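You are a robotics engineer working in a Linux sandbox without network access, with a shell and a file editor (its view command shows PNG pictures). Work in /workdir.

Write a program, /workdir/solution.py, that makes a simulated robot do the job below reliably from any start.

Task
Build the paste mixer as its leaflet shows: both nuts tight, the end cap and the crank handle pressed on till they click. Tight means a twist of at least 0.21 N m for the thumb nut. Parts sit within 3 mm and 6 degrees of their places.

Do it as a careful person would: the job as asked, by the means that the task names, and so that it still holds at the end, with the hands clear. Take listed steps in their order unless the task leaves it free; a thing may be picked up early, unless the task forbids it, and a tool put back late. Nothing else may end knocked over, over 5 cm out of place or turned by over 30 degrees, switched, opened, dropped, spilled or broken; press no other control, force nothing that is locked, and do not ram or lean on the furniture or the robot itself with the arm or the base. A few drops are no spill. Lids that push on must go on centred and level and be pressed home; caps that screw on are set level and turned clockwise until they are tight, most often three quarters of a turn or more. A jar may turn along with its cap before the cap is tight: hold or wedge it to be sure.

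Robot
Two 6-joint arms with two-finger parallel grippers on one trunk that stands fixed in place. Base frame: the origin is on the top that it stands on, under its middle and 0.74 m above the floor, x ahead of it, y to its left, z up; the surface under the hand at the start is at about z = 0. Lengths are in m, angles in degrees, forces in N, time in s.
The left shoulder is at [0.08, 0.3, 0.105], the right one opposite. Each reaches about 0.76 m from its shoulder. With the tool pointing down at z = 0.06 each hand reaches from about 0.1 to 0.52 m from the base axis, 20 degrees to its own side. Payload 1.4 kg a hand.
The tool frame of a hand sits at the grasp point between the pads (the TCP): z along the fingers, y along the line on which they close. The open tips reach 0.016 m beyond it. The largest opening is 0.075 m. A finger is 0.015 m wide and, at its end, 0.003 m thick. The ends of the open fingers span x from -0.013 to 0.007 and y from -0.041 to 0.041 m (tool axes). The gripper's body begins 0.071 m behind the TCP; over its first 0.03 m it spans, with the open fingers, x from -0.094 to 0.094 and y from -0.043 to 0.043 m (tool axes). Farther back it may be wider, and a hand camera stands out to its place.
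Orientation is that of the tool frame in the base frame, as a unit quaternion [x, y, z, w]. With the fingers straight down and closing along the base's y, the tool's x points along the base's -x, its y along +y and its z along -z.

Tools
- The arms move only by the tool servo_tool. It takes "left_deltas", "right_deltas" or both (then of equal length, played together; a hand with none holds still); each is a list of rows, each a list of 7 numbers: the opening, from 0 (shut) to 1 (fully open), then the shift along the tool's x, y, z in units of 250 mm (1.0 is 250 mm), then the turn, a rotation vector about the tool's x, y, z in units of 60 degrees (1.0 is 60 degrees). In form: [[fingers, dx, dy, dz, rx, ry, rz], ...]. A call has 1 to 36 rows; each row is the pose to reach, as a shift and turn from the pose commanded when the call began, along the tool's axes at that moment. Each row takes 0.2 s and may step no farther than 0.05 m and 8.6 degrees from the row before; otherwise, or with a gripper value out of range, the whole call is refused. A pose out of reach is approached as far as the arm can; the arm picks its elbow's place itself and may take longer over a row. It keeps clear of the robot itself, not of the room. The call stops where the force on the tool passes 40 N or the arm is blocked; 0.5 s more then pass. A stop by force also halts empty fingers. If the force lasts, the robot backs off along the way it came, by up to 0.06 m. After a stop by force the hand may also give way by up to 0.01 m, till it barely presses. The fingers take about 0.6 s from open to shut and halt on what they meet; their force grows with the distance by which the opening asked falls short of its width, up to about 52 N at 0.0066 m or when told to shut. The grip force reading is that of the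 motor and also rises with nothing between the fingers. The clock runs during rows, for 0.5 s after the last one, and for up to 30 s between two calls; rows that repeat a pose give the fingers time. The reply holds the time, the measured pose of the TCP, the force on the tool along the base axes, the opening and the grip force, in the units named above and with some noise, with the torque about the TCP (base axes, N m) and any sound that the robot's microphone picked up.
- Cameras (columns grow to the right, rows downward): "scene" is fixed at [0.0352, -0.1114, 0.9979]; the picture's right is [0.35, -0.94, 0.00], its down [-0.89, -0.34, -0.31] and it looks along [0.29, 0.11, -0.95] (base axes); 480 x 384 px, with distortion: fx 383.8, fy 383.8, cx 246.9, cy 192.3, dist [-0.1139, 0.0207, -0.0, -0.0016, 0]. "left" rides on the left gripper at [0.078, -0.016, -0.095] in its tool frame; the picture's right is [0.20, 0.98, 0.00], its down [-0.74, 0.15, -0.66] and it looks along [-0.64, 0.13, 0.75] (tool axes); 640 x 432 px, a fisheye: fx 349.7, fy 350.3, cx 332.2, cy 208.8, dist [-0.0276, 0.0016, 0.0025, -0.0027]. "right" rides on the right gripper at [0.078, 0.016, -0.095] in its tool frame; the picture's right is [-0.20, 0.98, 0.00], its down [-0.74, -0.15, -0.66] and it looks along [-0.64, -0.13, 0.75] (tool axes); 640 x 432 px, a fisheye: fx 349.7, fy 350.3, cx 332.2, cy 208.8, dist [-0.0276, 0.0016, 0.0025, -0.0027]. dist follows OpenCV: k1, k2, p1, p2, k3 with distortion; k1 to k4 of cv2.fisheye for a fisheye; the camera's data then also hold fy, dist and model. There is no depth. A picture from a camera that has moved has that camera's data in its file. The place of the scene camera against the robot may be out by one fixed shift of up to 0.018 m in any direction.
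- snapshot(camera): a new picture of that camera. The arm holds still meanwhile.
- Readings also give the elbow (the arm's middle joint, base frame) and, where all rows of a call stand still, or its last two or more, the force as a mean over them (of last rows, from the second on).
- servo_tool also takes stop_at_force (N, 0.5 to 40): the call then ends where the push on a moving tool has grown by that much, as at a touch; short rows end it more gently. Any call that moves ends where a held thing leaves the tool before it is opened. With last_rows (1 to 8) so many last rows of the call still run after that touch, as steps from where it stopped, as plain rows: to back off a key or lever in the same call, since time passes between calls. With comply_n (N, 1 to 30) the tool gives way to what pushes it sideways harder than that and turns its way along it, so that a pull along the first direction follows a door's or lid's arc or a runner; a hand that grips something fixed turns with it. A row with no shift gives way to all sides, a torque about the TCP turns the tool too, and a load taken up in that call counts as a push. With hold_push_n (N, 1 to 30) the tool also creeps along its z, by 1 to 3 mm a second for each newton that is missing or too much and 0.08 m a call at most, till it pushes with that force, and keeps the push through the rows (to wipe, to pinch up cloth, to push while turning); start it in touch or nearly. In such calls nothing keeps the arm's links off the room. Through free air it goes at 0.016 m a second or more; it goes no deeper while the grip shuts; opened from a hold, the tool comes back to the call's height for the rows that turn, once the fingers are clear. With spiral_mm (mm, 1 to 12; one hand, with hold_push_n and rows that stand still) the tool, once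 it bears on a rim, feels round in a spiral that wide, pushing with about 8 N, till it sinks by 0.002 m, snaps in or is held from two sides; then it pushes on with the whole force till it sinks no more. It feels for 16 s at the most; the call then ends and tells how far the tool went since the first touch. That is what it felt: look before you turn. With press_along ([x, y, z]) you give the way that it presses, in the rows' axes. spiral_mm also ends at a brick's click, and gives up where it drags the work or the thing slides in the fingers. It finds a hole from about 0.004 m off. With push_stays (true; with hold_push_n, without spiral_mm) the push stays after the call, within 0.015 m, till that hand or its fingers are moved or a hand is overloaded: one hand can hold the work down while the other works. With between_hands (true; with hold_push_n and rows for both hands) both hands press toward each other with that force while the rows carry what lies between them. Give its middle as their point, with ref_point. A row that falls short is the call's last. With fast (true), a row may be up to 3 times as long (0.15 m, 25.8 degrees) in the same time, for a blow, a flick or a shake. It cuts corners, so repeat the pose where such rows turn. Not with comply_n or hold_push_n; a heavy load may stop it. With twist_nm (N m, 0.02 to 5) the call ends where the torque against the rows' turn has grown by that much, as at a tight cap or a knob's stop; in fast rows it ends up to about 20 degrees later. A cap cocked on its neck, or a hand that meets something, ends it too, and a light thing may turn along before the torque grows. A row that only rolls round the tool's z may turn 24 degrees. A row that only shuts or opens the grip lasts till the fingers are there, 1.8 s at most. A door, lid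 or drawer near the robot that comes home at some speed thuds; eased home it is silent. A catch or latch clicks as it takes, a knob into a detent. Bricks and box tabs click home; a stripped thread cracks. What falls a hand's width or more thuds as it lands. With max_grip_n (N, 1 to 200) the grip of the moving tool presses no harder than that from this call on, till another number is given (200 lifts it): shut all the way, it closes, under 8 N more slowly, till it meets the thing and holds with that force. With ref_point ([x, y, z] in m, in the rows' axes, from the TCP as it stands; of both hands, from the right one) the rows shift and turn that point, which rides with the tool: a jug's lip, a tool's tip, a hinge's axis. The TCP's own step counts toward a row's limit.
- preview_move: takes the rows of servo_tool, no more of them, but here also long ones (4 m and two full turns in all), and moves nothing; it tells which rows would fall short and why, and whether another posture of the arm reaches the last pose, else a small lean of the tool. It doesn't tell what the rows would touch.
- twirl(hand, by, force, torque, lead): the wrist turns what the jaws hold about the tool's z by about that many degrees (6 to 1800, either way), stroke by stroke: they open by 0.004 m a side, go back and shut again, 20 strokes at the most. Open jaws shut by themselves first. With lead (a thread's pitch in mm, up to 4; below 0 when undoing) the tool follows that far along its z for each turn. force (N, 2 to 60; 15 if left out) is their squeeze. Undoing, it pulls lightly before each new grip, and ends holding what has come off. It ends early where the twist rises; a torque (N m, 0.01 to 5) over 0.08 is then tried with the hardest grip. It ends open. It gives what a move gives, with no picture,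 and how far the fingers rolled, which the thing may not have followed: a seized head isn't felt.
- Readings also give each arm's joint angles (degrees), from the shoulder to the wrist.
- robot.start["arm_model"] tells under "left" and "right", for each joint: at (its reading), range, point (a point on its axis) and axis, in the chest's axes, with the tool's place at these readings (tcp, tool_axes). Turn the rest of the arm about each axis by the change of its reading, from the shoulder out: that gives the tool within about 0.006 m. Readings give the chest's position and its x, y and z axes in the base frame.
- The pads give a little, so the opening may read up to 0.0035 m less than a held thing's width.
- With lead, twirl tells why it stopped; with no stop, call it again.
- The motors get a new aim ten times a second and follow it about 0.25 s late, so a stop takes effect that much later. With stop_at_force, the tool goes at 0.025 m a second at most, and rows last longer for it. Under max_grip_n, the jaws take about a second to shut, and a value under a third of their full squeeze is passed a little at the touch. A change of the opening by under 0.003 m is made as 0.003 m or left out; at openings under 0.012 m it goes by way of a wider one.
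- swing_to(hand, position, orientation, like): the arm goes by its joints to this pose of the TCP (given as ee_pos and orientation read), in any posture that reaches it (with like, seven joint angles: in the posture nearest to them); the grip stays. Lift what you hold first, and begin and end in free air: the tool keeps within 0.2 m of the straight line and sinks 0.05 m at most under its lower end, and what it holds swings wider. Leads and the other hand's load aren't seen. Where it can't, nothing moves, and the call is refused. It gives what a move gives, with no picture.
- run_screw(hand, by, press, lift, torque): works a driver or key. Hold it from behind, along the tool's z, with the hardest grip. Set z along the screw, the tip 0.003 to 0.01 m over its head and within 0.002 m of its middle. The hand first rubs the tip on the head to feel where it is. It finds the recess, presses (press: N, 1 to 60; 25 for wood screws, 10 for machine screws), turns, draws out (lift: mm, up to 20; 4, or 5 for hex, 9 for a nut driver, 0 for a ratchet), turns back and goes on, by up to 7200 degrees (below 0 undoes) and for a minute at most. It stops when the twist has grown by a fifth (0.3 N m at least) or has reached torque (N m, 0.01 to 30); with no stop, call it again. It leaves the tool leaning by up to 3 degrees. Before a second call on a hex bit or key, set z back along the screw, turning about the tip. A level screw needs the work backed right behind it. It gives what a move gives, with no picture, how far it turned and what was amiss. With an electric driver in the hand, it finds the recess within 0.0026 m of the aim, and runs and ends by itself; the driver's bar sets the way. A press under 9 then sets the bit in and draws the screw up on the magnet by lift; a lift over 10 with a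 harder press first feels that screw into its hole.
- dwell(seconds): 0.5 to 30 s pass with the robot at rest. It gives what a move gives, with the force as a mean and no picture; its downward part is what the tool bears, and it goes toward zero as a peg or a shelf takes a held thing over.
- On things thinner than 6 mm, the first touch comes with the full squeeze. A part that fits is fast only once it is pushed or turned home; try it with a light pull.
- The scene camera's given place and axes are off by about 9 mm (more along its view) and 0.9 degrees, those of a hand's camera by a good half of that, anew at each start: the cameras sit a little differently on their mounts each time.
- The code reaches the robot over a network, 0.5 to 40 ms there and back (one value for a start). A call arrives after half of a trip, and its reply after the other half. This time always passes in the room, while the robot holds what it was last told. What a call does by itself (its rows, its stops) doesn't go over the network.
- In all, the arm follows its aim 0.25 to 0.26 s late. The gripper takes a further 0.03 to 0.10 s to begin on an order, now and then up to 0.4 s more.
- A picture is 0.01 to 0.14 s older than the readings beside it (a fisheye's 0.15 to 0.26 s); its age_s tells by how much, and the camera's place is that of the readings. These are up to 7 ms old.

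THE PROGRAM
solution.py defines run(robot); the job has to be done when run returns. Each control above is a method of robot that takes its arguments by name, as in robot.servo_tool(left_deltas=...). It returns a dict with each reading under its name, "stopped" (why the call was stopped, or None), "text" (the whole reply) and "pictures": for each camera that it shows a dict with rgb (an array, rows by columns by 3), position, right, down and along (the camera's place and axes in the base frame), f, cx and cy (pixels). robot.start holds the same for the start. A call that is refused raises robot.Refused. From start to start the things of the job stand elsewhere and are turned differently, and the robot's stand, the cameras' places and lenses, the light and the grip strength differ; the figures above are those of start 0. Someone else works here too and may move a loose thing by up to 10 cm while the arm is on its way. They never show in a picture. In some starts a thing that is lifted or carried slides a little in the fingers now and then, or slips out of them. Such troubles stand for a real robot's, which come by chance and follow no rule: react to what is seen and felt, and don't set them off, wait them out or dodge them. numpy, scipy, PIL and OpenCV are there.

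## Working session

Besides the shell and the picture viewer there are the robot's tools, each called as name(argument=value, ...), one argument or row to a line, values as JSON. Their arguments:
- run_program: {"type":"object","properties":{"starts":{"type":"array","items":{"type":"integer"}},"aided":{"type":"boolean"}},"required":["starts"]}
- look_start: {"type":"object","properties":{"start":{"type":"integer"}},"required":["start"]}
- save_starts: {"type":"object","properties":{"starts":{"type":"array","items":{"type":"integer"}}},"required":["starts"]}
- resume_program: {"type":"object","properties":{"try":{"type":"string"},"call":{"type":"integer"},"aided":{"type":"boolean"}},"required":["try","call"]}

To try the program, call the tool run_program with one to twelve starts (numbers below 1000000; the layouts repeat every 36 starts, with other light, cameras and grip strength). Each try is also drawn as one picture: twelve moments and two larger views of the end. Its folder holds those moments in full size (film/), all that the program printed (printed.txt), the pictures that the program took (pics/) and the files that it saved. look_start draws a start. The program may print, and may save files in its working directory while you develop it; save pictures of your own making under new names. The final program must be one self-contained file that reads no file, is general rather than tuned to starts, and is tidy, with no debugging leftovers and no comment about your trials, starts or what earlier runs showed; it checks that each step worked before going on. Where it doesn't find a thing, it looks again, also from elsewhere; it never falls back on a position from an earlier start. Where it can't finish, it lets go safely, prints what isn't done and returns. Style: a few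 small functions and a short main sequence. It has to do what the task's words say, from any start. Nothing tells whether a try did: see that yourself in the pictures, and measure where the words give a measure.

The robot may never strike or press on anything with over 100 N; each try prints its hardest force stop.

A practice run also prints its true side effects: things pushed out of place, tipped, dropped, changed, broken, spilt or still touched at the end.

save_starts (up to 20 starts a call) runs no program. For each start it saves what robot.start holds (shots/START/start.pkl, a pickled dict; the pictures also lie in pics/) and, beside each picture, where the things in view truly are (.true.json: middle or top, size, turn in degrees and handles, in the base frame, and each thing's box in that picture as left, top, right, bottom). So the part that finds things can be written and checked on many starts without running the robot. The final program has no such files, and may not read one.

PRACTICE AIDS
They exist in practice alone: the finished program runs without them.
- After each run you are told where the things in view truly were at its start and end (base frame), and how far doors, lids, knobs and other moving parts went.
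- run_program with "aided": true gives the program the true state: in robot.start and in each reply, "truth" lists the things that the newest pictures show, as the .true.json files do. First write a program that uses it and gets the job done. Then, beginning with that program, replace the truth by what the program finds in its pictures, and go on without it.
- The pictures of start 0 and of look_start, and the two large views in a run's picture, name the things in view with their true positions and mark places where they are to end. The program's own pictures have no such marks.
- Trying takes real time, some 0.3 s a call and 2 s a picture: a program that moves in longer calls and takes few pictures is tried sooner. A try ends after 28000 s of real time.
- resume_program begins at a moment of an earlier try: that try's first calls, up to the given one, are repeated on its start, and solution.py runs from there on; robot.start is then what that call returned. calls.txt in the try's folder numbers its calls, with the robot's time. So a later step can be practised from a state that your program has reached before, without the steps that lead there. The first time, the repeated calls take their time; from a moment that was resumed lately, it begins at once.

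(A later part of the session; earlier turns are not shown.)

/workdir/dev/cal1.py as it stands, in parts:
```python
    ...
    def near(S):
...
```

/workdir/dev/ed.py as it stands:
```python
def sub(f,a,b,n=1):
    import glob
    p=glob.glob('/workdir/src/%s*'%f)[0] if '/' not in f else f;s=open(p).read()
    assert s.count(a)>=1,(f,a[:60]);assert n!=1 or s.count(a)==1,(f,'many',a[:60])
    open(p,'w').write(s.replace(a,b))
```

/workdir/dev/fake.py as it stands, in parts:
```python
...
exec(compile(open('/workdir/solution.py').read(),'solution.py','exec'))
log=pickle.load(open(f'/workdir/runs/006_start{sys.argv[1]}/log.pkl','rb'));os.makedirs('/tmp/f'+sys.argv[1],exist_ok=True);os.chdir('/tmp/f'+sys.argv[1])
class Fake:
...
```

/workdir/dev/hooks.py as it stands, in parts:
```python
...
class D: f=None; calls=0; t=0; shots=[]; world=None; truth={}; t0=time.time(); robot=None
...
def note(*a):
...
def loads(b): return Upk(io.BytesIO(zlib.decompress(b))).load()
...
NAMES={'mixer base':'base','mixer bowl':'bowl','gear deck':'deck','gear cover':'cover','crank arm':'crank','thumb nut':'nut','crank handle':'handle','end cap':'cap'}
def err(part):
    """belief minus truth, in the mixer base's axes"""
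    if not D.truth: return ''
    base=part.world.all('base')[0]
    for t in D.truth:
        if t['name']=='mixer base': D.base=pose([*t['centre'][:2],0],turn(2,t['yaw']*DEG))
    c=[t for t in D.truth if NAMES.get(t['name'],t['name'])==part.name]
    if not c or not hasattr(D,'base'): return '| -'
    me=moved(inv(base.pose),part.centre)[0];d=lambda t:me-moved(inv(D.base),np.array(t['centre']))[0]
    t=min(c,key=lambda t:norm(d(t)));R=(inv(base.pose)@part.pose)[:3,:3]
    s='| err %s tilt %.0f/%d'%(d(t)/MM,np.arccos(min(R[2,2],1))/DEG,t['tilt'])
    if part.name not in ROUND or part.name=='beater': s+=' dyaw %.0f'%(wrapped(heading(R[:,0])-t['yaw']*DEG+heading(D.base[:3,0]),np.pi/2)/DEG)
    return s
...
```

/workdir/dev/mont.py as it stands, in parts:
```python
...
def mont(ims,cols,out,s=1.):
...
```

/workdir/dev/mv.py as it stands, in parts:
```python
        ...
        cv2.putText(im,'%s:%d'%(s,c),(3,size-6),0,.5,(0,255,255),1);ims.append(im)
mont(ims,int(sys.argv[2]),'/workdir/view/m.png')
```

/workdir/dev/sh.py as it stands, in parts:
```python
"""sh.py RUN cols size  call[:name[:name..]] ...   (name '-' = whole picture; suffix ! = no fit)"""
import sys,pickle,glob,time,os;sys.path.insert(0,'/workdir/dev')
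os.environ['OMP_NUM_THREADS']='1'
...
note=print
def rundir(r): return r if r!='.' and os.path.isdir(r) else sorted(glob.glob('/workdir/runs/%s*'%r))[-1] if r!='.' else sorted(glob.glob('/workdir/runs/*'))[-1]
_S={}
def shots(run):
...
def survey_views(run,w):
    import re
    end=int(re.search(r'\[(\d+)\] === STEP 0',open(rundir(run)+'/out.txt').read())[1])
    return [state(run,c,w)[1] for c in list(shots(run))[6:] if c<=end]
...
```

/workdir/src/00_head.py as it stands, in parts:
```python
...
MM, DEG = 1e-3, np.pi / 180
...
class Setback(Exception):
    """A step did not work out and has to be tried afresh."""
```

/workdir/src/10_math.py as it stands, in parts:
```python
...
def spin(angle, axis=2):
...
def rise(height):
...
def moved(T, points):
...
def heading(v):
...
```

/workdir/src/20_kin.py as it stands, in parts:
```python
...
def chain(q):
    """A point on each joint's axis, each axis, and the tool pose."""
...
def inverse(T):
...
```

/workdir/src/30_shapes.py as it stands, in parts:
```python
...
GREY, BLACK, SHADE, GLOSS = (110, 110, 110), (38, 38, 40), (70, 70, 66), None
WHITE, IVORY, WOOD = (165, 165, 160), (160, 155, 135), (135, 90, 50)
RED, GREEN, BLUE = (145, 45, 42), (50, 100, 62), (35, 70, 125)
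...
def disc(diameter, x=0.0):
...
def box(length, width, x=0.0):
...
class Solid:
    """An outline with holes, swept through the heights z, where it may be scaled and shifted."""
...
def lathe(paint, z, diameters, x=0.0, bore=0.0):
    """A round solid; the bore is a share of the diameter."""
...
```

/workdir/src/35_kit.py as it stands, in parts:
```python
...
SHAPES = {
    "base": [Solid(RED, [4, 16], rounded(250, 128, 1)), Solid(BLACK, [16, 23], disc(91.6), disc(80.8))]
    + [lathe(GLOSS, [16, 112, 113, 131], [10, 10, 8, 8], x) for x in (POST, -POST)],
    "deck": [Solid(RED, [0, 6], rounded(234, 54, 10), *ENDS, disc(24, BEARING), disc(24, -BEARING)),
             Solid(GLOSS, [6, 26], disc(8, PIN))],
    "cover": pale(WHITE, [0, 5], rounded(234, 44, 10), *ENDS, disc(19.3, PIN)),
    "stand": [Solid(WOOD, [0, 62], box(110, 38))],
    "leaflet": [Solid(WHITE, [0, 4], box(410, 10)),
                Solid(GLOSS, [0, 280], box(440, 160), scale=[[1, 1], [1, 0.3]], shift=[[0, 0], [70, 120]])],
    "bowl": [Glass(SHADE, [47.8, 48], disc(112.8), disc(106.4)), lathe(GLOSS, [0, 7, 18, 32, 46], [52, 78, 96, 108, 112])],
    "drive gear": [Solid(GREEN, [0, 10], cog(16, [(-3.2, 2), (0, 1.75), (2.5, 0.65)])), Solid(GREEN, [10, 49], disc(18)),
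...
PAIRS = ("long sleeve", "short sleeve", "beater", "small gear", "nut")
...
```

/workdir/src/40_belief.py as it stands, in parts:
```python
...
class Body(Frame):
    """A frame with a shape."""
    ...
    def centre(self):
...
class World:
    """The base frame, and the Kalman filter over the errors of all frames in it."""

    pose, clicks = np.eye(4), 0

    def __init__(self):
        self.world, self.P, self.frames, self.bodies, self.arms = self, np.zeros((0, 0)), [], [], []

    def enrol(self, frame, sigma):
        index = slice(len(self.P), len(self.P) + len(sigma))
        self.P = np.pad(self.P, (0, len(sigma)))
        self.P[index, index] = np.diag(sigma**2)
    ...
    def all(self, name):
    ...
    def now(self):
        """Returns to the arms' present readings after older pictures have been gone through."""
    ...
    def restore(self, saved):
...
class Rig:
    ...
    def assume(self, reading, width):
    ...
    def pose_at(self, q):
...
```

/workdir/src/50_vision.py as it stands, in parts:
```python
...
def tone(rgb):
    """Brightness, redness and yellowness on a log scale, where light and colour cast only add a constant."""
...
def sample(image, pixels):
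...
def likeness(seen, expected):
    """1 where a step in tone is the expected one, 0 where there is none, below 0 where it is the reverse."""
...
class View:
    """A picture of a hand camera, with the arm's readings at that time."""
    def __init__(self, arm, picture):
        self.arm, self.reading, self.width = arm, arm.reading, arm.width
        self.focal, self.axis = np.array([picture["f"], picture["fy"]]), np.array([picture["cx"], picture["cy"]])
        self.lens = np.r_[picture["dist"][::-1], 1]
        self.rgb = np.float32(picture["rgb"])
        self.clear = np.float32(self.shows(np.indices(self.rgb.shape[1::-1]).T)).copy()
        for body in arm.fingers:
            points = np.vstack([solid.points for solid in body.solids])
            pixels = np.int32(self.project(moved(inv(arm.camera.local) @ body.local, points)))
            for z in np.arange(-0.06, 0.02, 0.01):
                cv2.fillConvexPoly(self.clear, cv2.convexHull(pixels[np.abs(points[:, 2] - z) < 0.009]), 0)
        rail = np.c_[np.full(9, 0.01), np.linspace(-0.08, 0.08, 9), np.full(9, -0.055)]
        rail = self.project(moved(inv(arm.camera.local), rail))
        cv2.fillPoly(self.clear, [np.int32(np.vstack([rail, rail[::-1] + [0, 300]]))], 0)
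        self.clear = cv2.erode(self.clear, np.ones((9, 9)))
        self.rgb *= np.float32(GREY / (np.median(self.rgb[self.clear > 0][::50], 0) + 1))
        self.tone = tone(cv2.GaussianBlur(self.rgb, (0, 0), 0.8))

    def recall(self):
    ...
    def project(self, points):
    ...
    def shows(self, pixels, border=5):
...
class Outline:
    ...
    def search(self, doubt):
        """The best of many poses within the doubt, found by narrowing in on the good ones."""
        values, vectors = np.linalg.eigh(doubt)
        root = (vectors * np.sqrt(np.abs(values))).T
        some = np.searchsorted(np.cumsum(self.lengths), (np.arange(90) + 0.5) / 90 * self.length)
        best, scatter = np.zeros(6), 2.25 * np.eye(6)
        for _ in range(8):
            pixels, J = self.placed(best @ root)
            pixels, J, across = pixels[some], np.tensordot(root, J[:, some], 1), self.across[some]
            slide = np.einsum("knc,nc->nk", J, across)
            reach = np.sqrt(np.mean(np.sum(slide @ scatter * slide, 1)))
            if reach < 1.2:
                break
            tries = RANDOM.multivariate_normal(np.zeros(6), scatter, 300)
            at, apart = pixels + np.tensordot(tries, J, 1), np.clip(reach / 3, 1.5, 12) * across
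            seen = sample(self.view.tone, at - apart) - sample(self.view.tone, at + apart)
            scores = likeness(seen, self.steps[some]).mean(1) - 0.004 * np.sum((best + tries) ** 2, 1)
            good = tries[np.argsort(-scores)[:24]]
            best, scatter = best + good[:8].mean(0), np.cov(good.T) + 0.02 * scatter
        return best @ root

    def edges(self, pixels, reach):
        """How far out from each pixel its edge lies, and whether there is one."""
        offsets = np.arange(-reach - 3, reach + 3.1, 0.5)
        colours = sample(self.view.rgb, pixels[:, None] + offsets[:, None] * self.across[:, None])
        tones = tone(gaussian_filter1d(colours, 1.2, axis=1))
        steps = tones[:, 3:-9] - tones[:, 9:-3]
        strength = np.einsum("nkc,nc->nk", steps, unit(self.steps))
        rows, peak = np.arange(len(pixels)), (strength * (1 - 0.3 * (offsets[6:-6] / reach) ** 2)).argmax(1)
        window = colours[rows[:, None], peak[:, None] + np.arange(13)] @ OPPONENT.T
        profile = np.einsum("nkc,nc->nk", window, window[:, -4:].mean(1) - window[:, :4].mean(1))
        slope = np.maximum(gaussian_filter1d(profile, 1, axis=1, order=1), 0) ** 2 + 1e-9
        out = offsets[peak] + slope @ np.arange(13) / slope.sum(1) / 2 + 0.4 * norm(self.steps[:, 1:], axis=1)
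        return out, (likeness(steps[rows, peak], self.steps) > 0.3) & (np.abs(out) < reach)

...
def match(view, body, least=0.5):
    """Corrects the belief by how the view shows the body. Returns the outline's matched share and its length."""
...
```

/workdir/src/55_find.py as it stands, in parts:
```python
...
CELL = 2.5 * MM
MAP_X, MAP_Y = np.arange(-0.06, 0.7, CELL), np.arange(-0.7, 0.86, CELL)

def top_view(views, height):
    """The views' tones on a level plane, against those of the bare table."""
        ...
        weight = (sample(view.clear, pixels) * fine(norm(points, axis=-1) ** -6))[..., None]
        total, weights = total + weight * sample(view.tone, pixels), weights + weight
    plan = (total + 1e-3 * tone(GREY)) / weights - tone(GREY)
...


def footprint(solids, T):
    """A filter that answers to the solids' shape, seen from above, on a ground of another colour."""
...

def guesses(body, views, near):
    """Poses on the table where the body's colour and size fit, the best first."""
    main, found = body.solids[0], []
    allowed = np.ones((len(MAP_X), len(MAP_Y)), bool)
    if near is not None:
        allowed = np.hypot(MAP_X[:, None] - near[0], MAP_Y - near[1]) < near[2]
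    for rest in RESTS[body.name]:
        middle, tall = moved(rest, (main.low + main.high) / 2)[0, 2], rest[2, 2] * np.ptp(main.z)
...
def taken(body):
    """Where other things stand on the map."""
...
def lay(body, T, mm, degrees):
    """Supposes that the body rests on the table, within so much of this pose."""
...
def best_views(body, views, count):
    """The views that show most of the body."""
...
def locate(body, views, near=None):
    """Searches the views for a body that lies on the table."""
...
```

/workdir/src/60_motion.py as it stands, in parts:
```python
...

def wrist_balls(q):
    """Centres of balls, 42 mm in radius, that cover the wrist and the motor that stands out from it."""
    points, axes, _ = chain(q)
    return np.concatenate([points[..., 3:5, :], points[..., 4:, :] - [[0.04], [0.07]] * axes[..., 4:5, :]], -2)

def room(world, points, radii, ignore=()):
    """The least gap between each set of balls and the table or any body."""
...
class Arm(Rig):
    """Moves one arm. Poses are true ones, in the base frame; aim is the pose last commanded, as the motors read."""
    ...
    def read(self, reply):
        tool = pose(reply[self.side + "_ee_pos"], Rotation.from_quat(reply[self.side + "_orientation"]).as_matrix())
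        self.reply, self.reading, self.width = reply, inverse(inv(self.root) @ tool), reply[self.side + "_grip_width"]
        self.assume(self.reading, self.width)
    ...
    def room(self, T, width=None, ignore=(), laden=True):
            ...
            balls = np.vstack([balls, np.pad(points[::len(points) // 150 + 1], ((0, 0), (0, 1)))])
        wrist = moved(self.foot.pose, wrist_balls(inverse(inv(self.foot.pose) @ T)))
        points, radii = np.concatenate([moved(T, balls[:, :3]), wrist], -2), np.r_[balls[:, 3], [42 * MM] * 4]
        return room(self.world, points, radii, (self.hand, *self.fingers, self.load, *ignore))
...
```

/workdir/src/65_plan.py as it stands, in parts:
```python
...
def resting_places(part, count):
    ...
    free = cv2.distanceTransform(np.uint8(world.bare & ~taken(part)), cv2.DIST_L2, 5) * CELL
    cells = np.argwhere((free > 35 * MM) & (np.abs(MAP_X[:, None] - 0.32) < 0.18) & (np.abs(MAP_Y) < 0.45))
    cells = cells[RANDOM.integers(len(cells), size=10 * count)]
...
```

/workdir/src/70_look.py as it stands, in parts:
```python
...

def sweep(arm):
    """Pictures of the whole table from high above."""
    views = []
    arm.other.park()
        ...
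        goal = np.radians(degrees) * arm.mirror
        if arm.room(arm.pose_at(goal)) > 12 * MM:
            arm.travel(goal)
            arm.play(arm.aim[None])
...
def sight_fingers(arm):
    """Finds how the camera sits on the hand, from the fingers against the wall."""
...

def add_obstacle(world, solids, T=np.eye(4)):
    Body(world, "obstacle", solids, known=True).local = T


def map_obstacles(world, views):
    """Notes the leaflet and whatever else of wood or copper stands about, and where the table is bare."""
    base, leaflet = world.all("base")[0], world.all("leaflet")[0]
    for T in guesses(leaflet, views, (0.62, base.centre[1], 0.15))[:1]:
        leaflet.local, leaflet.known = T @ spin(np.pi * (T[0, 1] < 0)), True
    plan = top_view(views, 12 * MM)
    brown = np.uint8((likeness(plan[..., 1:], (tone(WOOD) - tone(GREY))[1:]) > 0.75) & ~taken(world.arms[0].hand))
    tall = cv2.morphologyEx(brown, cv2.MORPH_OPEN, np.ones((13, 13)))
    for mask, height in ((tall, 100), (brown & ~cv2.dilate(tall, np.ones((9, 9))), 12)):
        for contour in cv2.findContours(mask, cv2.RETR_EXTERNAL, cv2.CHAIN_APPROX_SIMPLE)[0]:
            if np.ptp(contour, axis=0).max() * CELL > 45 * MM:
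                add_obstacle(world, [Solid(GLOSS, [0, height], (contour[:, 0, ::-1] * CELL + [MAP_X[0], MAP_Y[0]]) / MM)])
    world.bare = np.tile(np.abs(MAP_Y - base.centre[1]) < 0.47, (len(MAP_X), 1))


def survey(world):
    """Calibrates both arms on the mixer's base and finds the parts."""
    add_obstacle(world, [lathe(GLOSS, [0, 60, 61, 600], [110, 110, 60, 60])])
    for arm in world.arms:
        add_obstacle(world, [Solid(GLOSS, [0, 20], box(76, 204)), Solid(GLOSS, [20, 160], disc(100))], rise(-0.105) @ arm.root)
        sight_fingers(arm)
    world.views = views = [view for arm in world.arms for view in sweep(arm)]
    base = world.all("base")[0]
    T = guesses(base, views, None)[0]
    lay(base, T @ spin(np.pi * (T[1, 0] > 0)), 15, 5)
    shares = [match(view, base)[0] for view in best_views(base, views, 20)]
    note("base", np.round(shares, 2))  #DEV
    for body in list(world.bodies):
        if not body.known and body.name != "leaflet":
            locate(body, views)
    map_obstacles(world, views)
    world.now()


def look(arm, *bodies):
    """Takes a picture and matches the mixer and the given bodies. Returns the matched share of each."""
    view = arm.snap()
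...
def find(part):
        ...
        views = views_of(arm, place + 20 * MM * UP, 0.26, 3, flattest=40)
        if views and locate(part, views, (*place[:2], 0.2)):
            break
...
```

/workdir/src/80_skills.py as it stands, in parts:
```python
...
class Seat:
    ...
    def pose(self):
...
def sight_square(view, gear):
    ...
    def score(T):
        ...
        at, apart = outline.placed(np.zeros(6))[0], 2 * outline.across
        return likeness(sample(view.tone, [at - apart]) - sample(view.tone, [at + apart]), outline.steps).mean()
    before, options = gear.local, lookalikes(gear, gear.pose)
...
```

```bash
cd /workdir && git init -q . 2>/dev/null; printf 'runs\nshots\nview\npics\nstart0\n__pycache__\n' > .gitignore; git add -A >/dev/null 2>&1; git -c user.name=a -c user.email=a@b commit -qm "state at 023" ; cat > /tmp/e.py <<'E'
import sys;sys.path.insert(0,'/workdir/dev')
from ed import sub
sub('50_','''        self.rgb = np.float32(picture["rgb"])
        self.clear = np.float32(self.shows(np.indices(self.rgb.shape[1::-1]).T)).copy()
''','''        self.rgb = np.ascontiguousarray(picture["rgb"], np.uint8)
        self.soft = cv2.GaussianBlur(self.rgb, (0, 0), 0.8)
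        self.clear = np.uint8(self.shows(np.indices(self.rgb.shape[1::-1]).T)).copy()
''')
sub('50_','''        self.rgb *= np.float32(GREY / (np.median(self.rgb[self.clear > 0][::50], 0) + 1))
        self.tone = tone(cv2.GaussianBlur(self.rgb, (0, 0), 0.8))
''','''        self.gain = np.float32(GREY / (np.median(self.rgb[self.clear > 0][::50], 0) + 1))

    def tones(self, pixels):
        return tone(sample(self.soft, pixels) * self.gain)
''')
sub('50_','''            seen = sample(self.view.tone, at - apart) - sample(self.view.tone, at + apart)
''','''            seen = self.view.tones(at - apart) - self.view.tones(at + apart)
''')
sub('50_','''self.across[:, None])
        tones =''','''self.across[:, None]) * self.view.gain
        tones =''')
sub('55_','weight * sample(view.tone, pixels)','weight * view.tones(pixels)')
sub('80_','sample(view.tone, [at - apart]) - sample(view.tone, [at + apart])','view.tones([at - apart]) - view.tones([at + apart])')
sub('35_','''    "leaflet": [Solid(WHITE, [0, 4], box(410, 10)),
                Solid(GLOSS, [0, 280], box(440, 160), scale=[[1, 1], [1, 0.3]], shift=[[0, 0], [70, 120]])],
''','''    "leaflet": [Solid(WHITE, [4, 7], box(420, 10)), Solid(PAPER, [7, 265], box(420, 2), shift=[[0, 0], [-3, 146]]),
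                Solid(GLOSS, [0, 265], box(416, 192), scale=[[1, 1], [1, 0.02]], shift=[[0, 0], [96, 149]])],
''')
sub('30_','WHITE, IVORY, WOOD = (165, 165, 160), (160, 155, 135), (135, 90, 50)','WHITE, PAPER, IVORY, WOOD = (165, 165, 160), (145, 145, 140), (160, 155, 135), (135, 90, 50)')
E
python3 /tmp/e.py
cat > dev/sv.py <<'E'
"""offline surveys: load(key) -> world (fingers calibrated only), views, truth"""
import sys,json;sys.path.insert(0,'/workdir/dev')
from sh import *
import sh
KEYS=['023_start%d'%s for s in (0,1,3,6,7,8,9)]+['006_start%d'%s for s in (5,10,11,13,18,23)]
def truth_of(s):
    T={}
    def add(t):T[(t['name'],*np.round(t['centre'][:2],2))]=dict(t,name=NAMES.get(t['name'],t['name']))
    for f in glob.glob('/workdir/shots/%d/pics/*.true.json'%s):
        j=json.load(open(f))
        for t in (j if isinstance(j,list) else j.get('things',j.get('truth'))):add(t)
    if os.path.exists('/workdir/runs/006_start%d'%s):
        for l in pickle.load(open('/workdir/runs/006_start%d/log.pkl'%s,'rb')):
            for t in l['truth'] or []:add(t)
    return list(T.values())
def load(key):
    run='/workdir/runs/'+key;s=int(key.split('start')[1]);w=World()
    class R: start=pickle.load(open('/workdir/shots/0/start.pkl','rb'))
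    A={k:Arm(w,R,k) for k in('left','right')}
    for n in SHAPES:
        for k in range(1+(n in PAIRS)):Body(w,n,SHAPES[n])
    def view(side,reading,width,pic):
        a=A[side];a.reading,a.width=reading,width;a.assume(reading,width);return View(a,pic)
    if key[:3]=='006':
        L=[(l['tag'],l['cam'],inverse(inv(A[l['cam']].root)@l['T']),l['o'][l['cam']+'_grip_width'],l['pic']) for l in pickle.load(open(run+'/log.pkl','rb')) if l['tag'] in('finger','survey')]
    else:
        import re
        m=re.search(r'\[(\d+)\] === STEP 0',open(run+'/out.txt').read());end=int(m[1]) if m else 1e9;L=[]
        for k,(c,side,meta,blob,f) in enumerate(shots(run).values()):
            if c<=end:
                a=next(a for a in loads(blob).arms if a.side==side);L.append(('finger' if k<6 else 'survey',side,a.reading,a.width,dict(meta,rgb=cv2.imread(f)[:,:,::-1])))
    for l in L:
        if l[0]=='finger':
            v=view(*l[1:]);[match(v,f) for f in v.arm.fingers]
    V=[view(*l[1:]) for l in L if l[0]=='survey' and not (l[1]=='left' and l[2][0]>45*DEG)]
    return w,V,truth_of(s%36)
def report(w,truth,quiet=True):
    D.truth=truth;out=[]
    for b in w.bodies:
        if b.name in SHAPES and b.name not in('stand','leaflet','base'):
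            c=[t for t in truth if t['name']==b.name]
            if not b.known: out.append('MISSING '+b.name);continue
            if len(c)<len(w.all(b.name)):continue
            e=err(b);v=np.array(e.split('[')[1].split(']')[0].split(),float)
            if norm(v)>3.5 or not quiet: out.append('%s %s'%(b.name,e))
    return out
E
cat > /tmp/a.py <<'E'
import sys;sys.path.insert(0,'/workdir/dev')
from sv import *
for key in KEYS:
    w,V,T=load(key);base=w.all('base')[0];leaflet=w.all('leaflet')[0]
    U = guesses(base, V, None)[0]
    lay(base, U @ spin(np.pi * (U[1, 0] > 0)), 15, 5)
    shares = [match(view, base)[0] for view in best_views(base, V, 20)]
    U=guesses(leaflet, V, (0.62, base.centre[1], 0.15))[0]
    lay(leaflet,U @ spin(np.pi * (U[1, 0] > 0)),30,4)
    s=[match(view, leaflet)[0] for view in best_views(leaflet, V, 10)]
    print(key,np.round(s,1),U[:2,3]*1e3,leaflet.pose[:2,3]*1e3,'%.1f'%(heading(leaflet.pose[:3,1])/DEG),'base',base.pose[:2,3]*1e3,'%.1f'%(heading(base.pose[:3,1])/DEG))
    p=top_view(V,0)[(MAP_X>.15)&(MAP_X<.55)][:,:,0];p=cv2.GaussianBlur(p,(0,0),2);prof=np.median(cv2.erode(p,np.ones((1,5))),0);j=np.argmin(np.where(MAP_Y>.45,prof,9))
    print('    wall',MAP_Y[j].round(3),prof[j].round(3),'next',np.min(prof[(MAP_Y>.45)&(abs(MAP_Y-MAP_Y[j])>.03)]).round(3),'rel leaflet %.3f'%(MAP_Y[j]-leaflet.pose[1,3]))
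E
time python3 /tmp/a.py
```

```text
023_start0 [1.  1.  1.  1.  1.  1.  0.8 0.8 1.  0.9] [585.  107.5] [568.83 105.33] -0.6 base [336.37 132.  ] 2.5
    wall 0.732 -0.05 next -0.012 rel leaflet 0.627
023_start1 [0.8 1.  1.  1.  0.8 0.9 0.8 1.  0.7 1. ] [550.   -2.5] [544.5   22.73] 0.6 base [405.35 -39.93] -4.7
    wall 0.58 -0.076 next -0.011 rel leaflet 0.557
023_start3 [1.  1.  1.  0.8 1.  1.  0.9 1.  0.9 1. ] [580. -30.] [576.02 -29.02] 3.1 base [365.47 -18.89] 0.1
    wall 0.582 -0.077 next -0.005 rel leaflet 0.612
023_start6 [1.  1.  1.  1.  1.  1.  0.8 1.  0.9 0.9] [575. 105.] [559.13 103.27] 2.5 base [353.74 130.18] 0.1
    wall 0.732 -0.056 next -0.004 rel leaflet 0.629
023_start7 [1.  1.  1.  0.9 1.  1.  1.  0.9 0.7 0.9] [575.  -42.5] [560.28 -41.48] -2.3 base [343.61 -12.37] -1.2
    wall 0.585 -0.078 next -0.002 rel leaflet 0.626
023_start8 [1.  1.  1.  1.  1.  1.  0.9 0.9 0.9 0.8] [570.  30.] [556.06  35.  ] 0.6 base [363.08  33.49] 0.5
    wall 0.635 -0.082 next -0.008 rel leaflet 0.600
023_start9 [1.  1.  0.8 1.  0.9 1.  0.9 0.8 1.  1. ] [555.   87.5] [543.48 170.67] 2.4 base [348.91 134.66] 1.1
    wall 0.727 -0.041 next -0.003 rel leaflet 0.557
006_start5 [1.  1.  1.  1.  1.  0.9 1.  1.  1.  0.9] [575.    2.5] [571.4    4.03] -2.2 base [358.8 -73. ] -0.3
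    wall 0.527 -0.075 next -0.004 rel leaflet 0.523
006_start10 [1.  1.  0.9 1.  1.  0.9 0.9 1.  0.9 1. ] [567.5 -52.5] [562.09 -34.17] 0.2 base [ 351.12 -189.28] -0.9
    wall 0.53 -0.058 next -0.002 rel leaflet 0.564
006_start11 [0.9 1.  1.  1.  0.9 1.  0.8 1.  0.8 1. ] [565.   62.5] [550.12  62.47] 1.3 base [314.01  35.71] 0.7
    wall 0.63 -0.091 next -0.006 rel leaflet 0.568
006_start13 [1.  1.  1.  0.9 1.  0.9 1.  0.8 1.  0.9] [567.5 192.5] [555.8  196.42] -3.7 base [354.41 229.28] -0.1
    wall 0.82 -0.023 next -0.015 rel leaflet 0.624
006_start18 [1.  1.  1.  1.  1.  1.  1.  0.9 0.8 1. ] [572.5 340. ] [556.51 334.07] 5.1 base [352.74 332.72] 0.1
    wall 0.462 -0.045 next -0.033 rel leaflet 0.128
006_start23 [1.  1.  1.  0.9 1.  0.8 0.8 1.  1.  1. ] [580. -25.] [575.15 -21.66] 0.4 base [331.32  -3.27] -1.4
    wall 0.625 -0.065 next -0.002 rel leaflet 0.647bash: git: command not found

real	0m32.694s
user	0m32.609s
sys	0m1.994s
```

```bash
cd /workdir && mkdir -p bak && cp -r src bak/src_023 && cat > /tmp/e.py <<'E'
import sys;sys.path.insert(0,'/workdir/dev')
from ed import sub
sub('55_','np.arange(-0.7, 0.86, CELL)','np.arange(-0.7, 0.96, CELL)')
sub('55_','''    allowed = np.ones((len(MAP_X), len(MAP_Y)), bool)
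    if near is not None:
        allowed = np.hypot(MAP_X[:, None] - near[0], MAP_Y - near[1]) < near[2]
''','''    allowed = body.world.area if near is None else np.hypot(MAP_X[:, None] - near[0], MAP_Y - near[1]) < 0.2
''')
sub('55_','def guesses(body, views, near):','def guesses(body, views, near=None):')
sub('40_','pose, clicks = np.eye(4), 0','pose, clicks, area = np.eye(4), 0, True')
sub('65_','world.bare','world.area')
sub('65_',' & (np.abs(MAP_Y) < 0.45))',' & (np.abs(MAP_Y - 0.05) < 0.5))')
sub('70_','''def sweep(arm):
    """Pictures of the whole table from high above."""
''','''def sweep(arm, earlier=()):
    """Pictures of the whole table from high above, but for those taken earlier."""
''')
sub('70_','''        if arm.room(arm.pose_at(goal)) > 12 * MM:
''','''        fresh = all(view.arm is not arm or norm(view.reading - goal) > 10 * DEG for view in earlier)
        if fresh and arm.room(arm.pose_at(goal)) > 19 * MM:
''')
s=open('/workdir/src/70_look.py').read()
a=s.index('def add_obstacle');b=s.index('def look(')
s=s[:a]+'''def add_obstacle(world, solids, T=np.eye(4)):
    obstacle = Body(world, "obstacle", solids, known=True)
    obstacle.local = T
    return obstacle


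def landmark(body, views, doubt, near=None):
    """Finds a large thing that lies across in front of the robot."""
    for T in guesses(body, views, near)[:3]:
        saved = body.world.saved()
        lay(body, T @ spin(np.pi * (T[1, 0] > 0)), doubt, 5)
        shares = [match(view, body)[0] for view in best_views(body, views, 20)]
        note(body.name, np.round(shares, 2))  #DEV
        if np.median(shares[:8]) > 0.6:
            return
        body.world.restore(saved)
    raise Setback("the %s is nowhere to be seen" % body.name)


def side_wall(views, nearest):
    """How far to the left the dark line runs where table and wall meet."""
    strip = cv2.GaussianBlur(top_view(views, 0)[np.abs(MAP_X - 0.35) < 0.2, :, 0], (0, 0), 2)
    profile = np.median(cv2.erode(strip, np.ones((1, 5))), 0)
    return max(nearest, MAP_Y[np.where(np.abs(MAP_Y - nearest - 0.1) < 0.1, profile, np.inf).argmin()])


def map_clutter(world, views):
    """Notes whatever else of wood or copper stands about."""
    plan = top_view(views, 12 * MM)
    brown = np.uint8((likeness(plan[..., 1:], (tone(WOOD) - tone(GREY))[1:]) > 0.75) & ~taken(world.arms[0].hand))
    tall = cv2.morphologyEx(brown, cv2.MORPH_OPEN, np.ones((13, 13)))
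    for mask, height in ((tall, 100), (brown & ~cv2.dilate(tall, np.ones((9, 9))), 12)):
        for contour in cv2.findContours(mask, cv2.RETR_EXTERNAL, cv2.CHAIN_APPROX_SIMPLE)[0]:
            if np.ptp(contour, axis=0).max() * CELL > 45 * MM:
                add_obstacle(world, [Solid(GLOSS, [0, height], (contour[:, 0, ::-1] * CELL + [MAP_X[0], MAP_Y[0]]) / MM)])


def survey(world):
    """Calibrates both arms on the mixer's base, then finds the walls and the parts."""
    add_obstacle(world, [lathe(GLOSS, [0, 60, 61, 600], [110, 110, 60, 60])])
    walls = add_obstacle(world, [Solid(GLOSS, [0, 900], box(3400, 3400) - 1500, box(3000, 3000) - 1500)], pose([0.74, 0.5, 0]))
    for arm in world.arms:
        add_obstacle(world, [Solid(GLOSS, [0, 20], box(76, 204)), Solid(GLOSS, [20, 160], disc(100))], rise(-0.105) @ arm.root)
        sight_fingers(arm)
    views = [view for arm in world.arms for view in sweep(arm)]
    base, leaflet = world.all("base")[0], world.all("leaflet")[0]
    landmark(base, views, 15)
    landmark(leaflet, views, 30, base.centre + [0.3, 0, 0])
    left = side_wall(views, leaflet.centre[1] + 0.5)
    walls.local, world.area = pose([leaflet.centre[0] + 0.1, left - 0.01, 0]), (MAP_Y < left - 0.03) & (MAP_Y > left - 1.13)
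    world.now()
    views += sweep(world.arms[0], views)
    for body in world.bodies:
        if not body.known:
            locate(body, views)
    map_clutter(world, views)
    world.now()


'''+s[b:]
s=s.replace('locate(part, views, (*place[:2], 0.2))','locate(part, views, place)')
open('/workdir/src/70_look.py','w').write(s)
sub('60_','''def wrist_balls(q):
    """Centres of balls, 42 mm in radius, that cover the wrist and the motor that stands out from it."""
    points, axes, _ = chain(q)
    return np.concatenate([points[..., 3:5, :],''','''def arm_balls(q):
    """Centres of balls that cover the elbow, the wrist and the motor that stands out from it."""
    points, axes, _ = chain(q)
    return np.concatenate([points[..., 2:5, :],''')
sub('60_','''        wrist = moved(self.foot.pose, wrist_balls(inverse(inv(self.foot.pose) @ T)))
        points, radii = np.concatenate([moved(T, balls[:, :3]), wrist], -2), np.r_[balls[:, 3], [42 * MM] * 4]''','''        joints = moved(self.foot.pose, arm_balls(inverse(inv(self.foot.pose) @ T)))
        points, radii = np.concatenate([moved(T, balls[:, :3]), joints], -2), np.r_[balls[:, 3], 60 * MM, [42 * MM] * 4]''')
E
python3 /tmp/e.py
cat >> dev/sv.py <<'E'
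def analyse(key,parts=True):
    w,V,T=load(key);calls=[V,[],[]]
    sh.sweep=lambda arm,earlier=():calls.pop(0)
    sh.sight_fingers=lambda arm:None
    keep=sh.locate
    if not parts:sh.locate=lambda b,v:keep(b,v) if b.name in('deck','cover','stand') else None
    survey(w);sh.locate=keep;return w,V,T
if __name__=='__main__':
    for key in [k for k in KEYS if len(sys.argv)<2 or k.split('start')[1] in sys.argv[1:]]:
        log=[];sh.note=lambda *a:log.append(a);t=time.time();w,V,T=analyse(key)
        print(key,'%.0fs'%(time.time()-t),[(a[1],max(a[2],default=0),len(a[2])) for a in log if a[0]=='locate' and max(a[2],default=0)<.8],report(w,T),flush=True)
E
(python3 dev/sv.py 0 1 3 6 7 8 > /tmp/o1 2>&1 & python3 dev/sv.py 9 5 10 11 13 18 23 > /tmp/o2 2>&1; wait; cat /tmp/o1 /tmp/o2)
```

```text
Traceback (most recent call last):
  File "/workdir/dev/sv.py", line 56, in <module>
    log=[];sh.note=lambda *a:log.append(a);t=time.time();w,V,T=analyse(key)
                                                               ~~~~~~~^^^^^
  File "/workdir/dev/sv.py", line 53, in analyse
    survey(w);sh.locate=keep;return w,V,T
    ~~~~~~^^^
  File "/workdir/src/70_look.py", line 82, in survey
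    landmark(base, views, 15)
    ~~~~~~~~^^^^^^^^^^^^^^^^^
  File "/workdir/src/70_look.py", line 52, in landmark
    raise Setback("the %s is nowhere to be seen" % body.name)
sh.Setback: the base is nowhere to be seen
Traceback (most recent call last):
  File "/workdir/dev/sv.py", line 56, in <module>
    log=[];sh.note=lambda *a:log.append(a);t=time.time();w,V,T=analyse(key)
                                                               ~~~~~~~^^^^^
  File "/workdir/dev/sv.py", line 53, in analyse
    survey(w);sh.locate=keep;return w,V,T
    ~~~~~~^^^
  File "/workdir/src/70_look.py", line 82, in survey
    landmark(base, views, 15)
    ~~~~~~~~^^^^^^^^^^^^^^^^^
  File "/workdir/src/70_look.py", line 52, in landmark
    raise Setback("the %s is nowhere to be seen" % body.name)
sh.Setback: the base is nowhere to be seen
```

```bash
cd /workdir && cat > /tmp/a.py <<'E'
import sys;sys.path.insert(0,'/workdir/dev')
from sv import *
try:w,V,T=analyse(KEYS[0])
except Setback: pass
E
python3 /tmp/a.py; grep -h "\] base" runs/023_start*/out.txt
```

```text
[108] base [0.9 0.8 0.9 1. 0.9 0.9 0.9 1. 0.9 1. 0.9 0.9 1. 0.9 1. 1. 0.8 0.9]
[108] base [0.9 0.9 0.9 0.9 0.9 0.8 0.9 0.8 0.9 0.9 0.9 0.8 0.9 1. 0.9 1. 1. 0.9 0.9 0.8]
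[108] base [0.8 0.9 1. 0.9 0.9 0.8 0.9 1. 0.9 0.9 1. 1. 0.8 1. 1. 0.9 1. 1. 1. 0.9]
[108] base [0.8 0.9 0.8 0.8 0.7 1. 0.8 1. 0.9 0.9 0.9 0.9 1. 0.7 1. 1. 1. 1. 0.8 1. ]
[108] base [0.9 0.9 0.9 0.7 0.9 1. 0.9 0.8 0.9 0.9 0.9 0.8 1. 1. 1. 1. 1. 1. 1. 1. ]
[108] base [0.8 0.9 0.9 0.9 1. 1. 0.9 1. 0.9 1. 0.9 0.9 1. 0.9 1. 0.8 1. 1. 1. 0.9]
[108] base [0.9 0.8 0.9 0.9 0.8 0.9 0.8 0.9 0.8 0.8 1. 0.8 0.9 1. 1. 1. 1. 1. 1. 1. ]
[108] base [1. 0.8 0.8 0.9 0.9 0.9 0.9 0.8 0.8 0.9 1. 0.8 0.9 1. 1. 1. 1. 1. 0.8 1. ]
[108] base [0.9 0.9 0.9 0.9 1. 1. 0.9 0.9 0.9 0.9 0.9 1. 0.9 1. 0.9 0.9 1. 1. 0.9 0.9]
```

```bash
cd /workdir && cat > /tmp/e.py <<'E'
import sys;sys.path.insert(0,'/workdir/dev')
from ed import sub
sub('70_','''    walls = add_obstacle(world, [Solid(GLOSS, [0, 900], box(3400, 3400) - 1500, box(3000, 3000) - 1500)], pose([0.74, 0.5, 0]))
''','''    wall = add_obstacle(world, WALL, pose([0.3, 0.5, 0]) @ spin(np.pi / 2))
''')
sub('70_','''    walls.local, world.area = pose([leaflet.centre[0] + 0.1, left - 0.01, 0]), (MAP_Y < left - 0.03) & (MAP_Y > left - 1.13)
''','''    wall.local[1, 3], world.area = left - 0.01, (MAP_Y < left - 0.03) & (MAP_Y > left - 1.13)
    add_obstacle(world, WALL, pose([leaflet.centre[0] + 0.1, 0, 0]))
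''')
sub('35_','''FINGER = np.array(''','''WALL = [Solid(GLOSS, [0, 900], box(200, 1600, 100))]
FINGER = np.array(''')
E
python3 /tmp/e.py
cat > dev/svall.sh <<'E'
(python3 dev/sv.py 0 1 3 6 7 8 > /tmp/o1 2>&1 & python3 dev/sv.py 9 5 10 11 13 18 23 > /tmp/o2 2>&1; wait; cat /tmp/o1 /tmp/o2)
E
bash dev/svall.sh
```

```text
Traceback (most recent call last):
  File "/workdir/dev/sv.py", line 56, in <module>
    log=[];sh.note=lambda *a:log.append(a);t=time.time();w,V,T=analyse(key)
                                                               ~~~~~~~^^^^^
  File "/workdir/dev/sv.py", line 53, in analyse
    survey(w);sh.locate=keep;return w,V,T
    ~~~~~~^^^
  File "/workdir/src/70_look.py", line 83, in survey
    landmark(leaflet, views, 30, base.centre + [0.3, 0, 0])
    ~~~~~~~~^^^^^^^^^^^^^^^^^^^^^^^^^^^^^^^^^^^^^^^^^^^^^^^
  File "/workdir/src/70_look.py", line 52, in landmark
    raise Setback("the %s is nowhere to be seen" % body.name)
sh.Setback: the leaflet is nowhere to be seen
Traceback (most recent call last):
  File "/workdir/dev/sv.py", line 57, in <module>
    print(key,'%.0fs'%(time.time()-t),[(a[1],max(a[2],default=0),len(a[2])) for a in log if a[0]=='locate' and max(a[2],default=0)<.8],report(w,T),flush=True)
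                                                                                                                                       ~~~~~~^^^^^
  File "/workdir/dev/sv.py", line 44, in report
    e=err(b);v=np.array(e.split('[')[1].split(']')[0].split(),float)
                        ~~~~~~~~~~~~^^^
IndexError: list index out of range
```

```bash
cd /workdir && sed -i "s/if t\['name'\]=='mixer base'/if t['name'] in('mixer base','base')/" dev/hooks.py && python3 /tmp/a.py
```

```text
base [0.87 0.89 0.86 0.97 0.92 0.89 0.93 0.99 0.86 0.99 0.85 0.93 1.   0.92 0.98 1.   0.8 ]
leaflet [0.4  0.05 0.07 0.23 0.13 0.13 0.17 0.05 0.19 0.13 0.16 0.36 0.22 0.01]
leaflet [0.35 0.03 0.14 0.2  0.13 0.14 0.12 0.06 0.21 0.13 0.14 0.37 0.19 0.01]
leaflet [0.37 0.03 0.07 0.27 0.12 0.09 0.16 0.03 0.19 0.14 0.14 0.19 0.33 0.05]
```

```bash
cd /workdir && cat > /tmp/a.py <<'E'
import sys;sys.path.insert(0,'/workdir/dev')
from sv import *
g=sh.guesses
def gg(b,v,near=None):
    o=g(b,v,near);print(b.name,near,[(T[:2,3],round(heading(T[:3,0])/DEG)) for T in o[:5]]);return o
sh.guesses=gg
try:w,V,T=analyse(KEYS[0])
except Setback: pass
E
python3 /tmp/a.py
```

```text
base None [(array([0.34, 0.12]), 92), (array([0.43, 0.4 ]), 104), (array([0.39, 0.19]), 4), (array([0.28, 0.19]), 0), (array([0.37, 0.25]), 48)]
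base [0.87 0.89 0.86 0.97 0.92 0.89 0.93 0.99 0.86 0.99 0.85 0.93 1.   0.92 0.98 1.   0.8 ]
leaflet [0.63 0.13 0.07] [(array([0.62, 0.31]), 0), (array([0.62, 0.31]), 0), (array([0.63, 0.31]), 0), (array([0.63, 0.31]), 0), (array([0.63, 0.31]), 0)]
leaflet [0.4  0.05 0.07 0.23 0.13 0.13 0.17 0.05 0.19 0.13 0.16 0.36 0.22 0.01]
leaflet [0.35 0.03 0.14 0.2  0.13 0.14 0.12 0.06 0.21 0.13 0.14 0.37 0.19 0.01]
leaflet [0.37 0.03 0.07 0.27 0.12 0.09 0.16 0.03 0.19 0.14 0.14 0.19 0.33 0.05]
```

```bash
cd /workdir && python3 - <<'E'
import sys;sys.path.insert(0,'/workdir/dev')
from ed import sub
sub('55_','cv2.filter2D(colour, -1, footprint(alike, T))','cv2.filter2D(colour, -1, footprint(alike, T), borderType=cv2.BORDER_CONSTANT)')
sub('70_','''    for T in guesses(body, views, near)[:3]:
''','''    for T in [T for T in guesses(body, views, near) if abs(T[0, 0]) < 0.6][:3]:
''')
E
bash dev/svall.sh
```

```text
023_start0 14s [('bowl', 0.76, 6), ('beater', 0.0, 6), ('small gear', 0.78, 10), ('small gear', 0.73, 8)] ['cover | err [-0.12  3.07 -1.74] tilt 2/0 dyaw -1', 'crank | err [ 0.59 -3.82 -0.02] tilt 0/0 dyaw -0', 'MISSING beater']
023_start1 13s [('bowl', 0.77, 6), ('small gear', 0.77, 10), ('small gear', 0.76, 8), ('nut', 0.75, 6)] ['crank | err [ 2.29  3.2  -0.03] tilt 0/0 dyaw 1', 'small gear | err [ 2.81  2.08 -0.53] tilt 0/0 dyaw 0']
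023_start3 13s [('bowl', 0.71, 6), ('drive gear', 0.77, 4), ('small gear', 0.75, 10), ('small gear', 0.67, 8)] []
023_start6 13s [('small gear', 0.76, 10), ('small gear', 0.71, 8)] []
023_start7 13s [('bowl', 0.68, 6), ('beater', 0.62, 7), ('small gear', 0.77, 10), ('small gear', 0.73, 8)] ['drive gear | err [ 1.78 -3.07 -0.47] tilt 0/0 dyaw -0', 'beater | err [-3.8  -1.96 -0.12] tilt 83/81 dyaw -4']
023_start8 13s [('bowl', 0.77, 6), ('small gear', 0.79, 8)] []
023_start9 14s [('short sleeve', 0.78, 1), ('small gear', 0.77, 10), ('small gear', 0.74, 8)] []
006_start5 13s [('bowl', 0.71, 6), ('small gear', 0.71, 10), ('small gear', 0.68, 8)] ['beater | err [ 3.71 -0.68 -0.28] tilt 83/83 dyaw 6']
006_start10 12s [('bowl', 0.73, 6), ('small gear', 0.79, 8)] ['deck | err [-819.    121.97    1.31] tilt 0/0 dyaw 0', 'cover | err [-821.19  286.08   -0.91] tilt 1/0 dyaw 0', 'bowl | err [-665.3  -386.43    0.04] tilt 0/0', 'drive gear | err [-251.38 -538.83   -0.49] tilt 0/0 dyaw 1', 'long sleeve | err [-47.5  269.69   0.05] tilt 0/0', 'long sleeve | err [-326.03  104.33    0.08] tilt 0/0', 'crank | err [373.1  406.22  -0.  ] tilt 0/0 dyaw 0', 'short sleeve | err [  21.53 -239.85    0.02] tilt 0/0', 'short sleeve | err [-212.7  -303.7     0.06] tilt 0/0', 'beater | err [456.45  61.36  -0.27] tilt 83/83 dyaw 1', 'beater | err [479.88 -96.1   -0.15] tilt 83/83 dyaw 40', 'small gear | err [478.43 -82.48  -0.53] tilt 0/0 dyaw 0', 'small gear | err [553.64 -75.1   -0.54] tilt 0/0 dyaw 7', 'nut | err [-194.35 -223.12    0.04] tilt 0/0', 'nut | err [-289.06 -107.03    0.06] tilt 0/0', 'bush | err [-524.14  -15.42    0.08] tilt 0/0']
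006_start11 13s [('beater', 0.64, 7), ('small gear', 0.71, 10), ('small gear', 0.66, 8)] ['deck | err [-531.08  216.42    0.15] tilt 1/0 dyaw 0', 'cover | err [-526.5   380.27   -1.5 ] tilt 2/0 dyaw 1', 'bowl | err [-610.61 -205.43   -0.07] tilt 0/0', 'drive gear | err [ 599.33 -127.73   -0.47] tilt 0/0 dyaw -45', 'long sleeve | err [-116.06   85.62    0.06] tilt 0/0', 'long sleeve | err [-116.73   85.4    -0.01] tilt 0/0', 'crank | err [479.78 462.47   0.08] tilt 0/0 dyaw -0', 'short sleeve | err [   2.58 -314.44   -0.  ] tilt 0/0', 'short sleeve | err [   2.63 -314.69   -0.02] tilt 0/0', 'beater | err [147.06 169.81  -0.1 ] tilt 83/83 dyaw -25', 'beater | err [145.78 167.78  -0.2 ] tilt 83/83 dyaw 34', 'small gear | err [ 390.51 -354.09   -0.51] tilt 0/0 dyaw -1', 'small gear | err [ 549.04 -107.56   -0.43] tilt 0/0 dyaw 29', 'nut | err [354.64  13.54   0.06] tilt 0/0', 'nut | err [389.18  68.     0.07] tilt 0/0', 'bush | err [763.52 -22.7    0.08] tilt 0/0']
006_start13 13s [('small gear', 0.76, 10), ('small gear', 0.75, 8)] []
006_start18 13s [('small gear', 0.78, 10), ('small gear', 0.77, 8)] ['beater | err [ 0.08 -3.74 -0.13] tilt 84/83 dyaw 0']
006_start23 12s [('bowl', 0.71, 6), ('small gear', 0.75, 10), ('small gear', 0.69, 8)] []
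```

```bash
cd /workdir && cat > /tmp/a.py <<'E'
import sys;sys.path.insert(0,'/workdir/dev')
from sv import *
print([(s,[t['yaw'] for t in truth_of(s) if t['name']=='base'][0]) for s in range(24)])
ims=[]
for key in ('023_start8','023_start0','006_start10','006_start11'):
    w,V,T=analyse(key,False);base=w.all('base')[0]
    for side in(-1,1):
        g=np.dstack(np.meshgrid(np.arange(-125,125,.4)*-side,side*64,np.arange(24,-6,-.4),indexing='ij')).reshape(625,3,-1).transpose(2,0,1) if 0 else np.stack(np.broadcast_arrays(np.arange(-125,125,.4)[None]*-side,side*64.,np.arange(24,-6,-.4)[:,None]),-1)
        best=[]
        for v in V:
            cam=v.recall();px=v.project(moved(inv(cam)@base.pose,g*MM));eye=(inv(base.pose)@cam)[:3,3]
            if eye[1]*side>.07:best.append((sample(v.clear,px)[:,200:420].mean()**4*norm(px[0,310]-px[-1,310]),sample(v.rgb,px)*v.gain))
        for b in sorted(best,key=lambda b:-b[0])[:2 if side<0 else 0]:
            im=np.ascontiguousarray(np.uint8(255*np.clip(b[1]/200,0,1)**.7)[:,:,::-1]);cv2.putText(im,key+' %d'%side,(3,14),0,.5,(0,255,255),1);ims.append(im)
mont(ims,2,'/workdir/view/m.png')
E
python3 /tmp/a.py | head -1
```

```text
[(0, -88.0), (1, -94.0), (2, -90.0), (3, -90.0), (4, -81.0), (5, -90.0), (6, -90.0), (7, -92.0), (8, -90.0), (9, -89.0), (10, 89.0), (11, 91.0), (12, -92.0), (13, -90.0), (14, -84.0), (15, -85.0), (16, -90.0), (17, -90.0), (18, -90.0), (19, -87.0), (20, -77.0), (21, -88.0), (22, -77.0), (23, -91.0)]
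```

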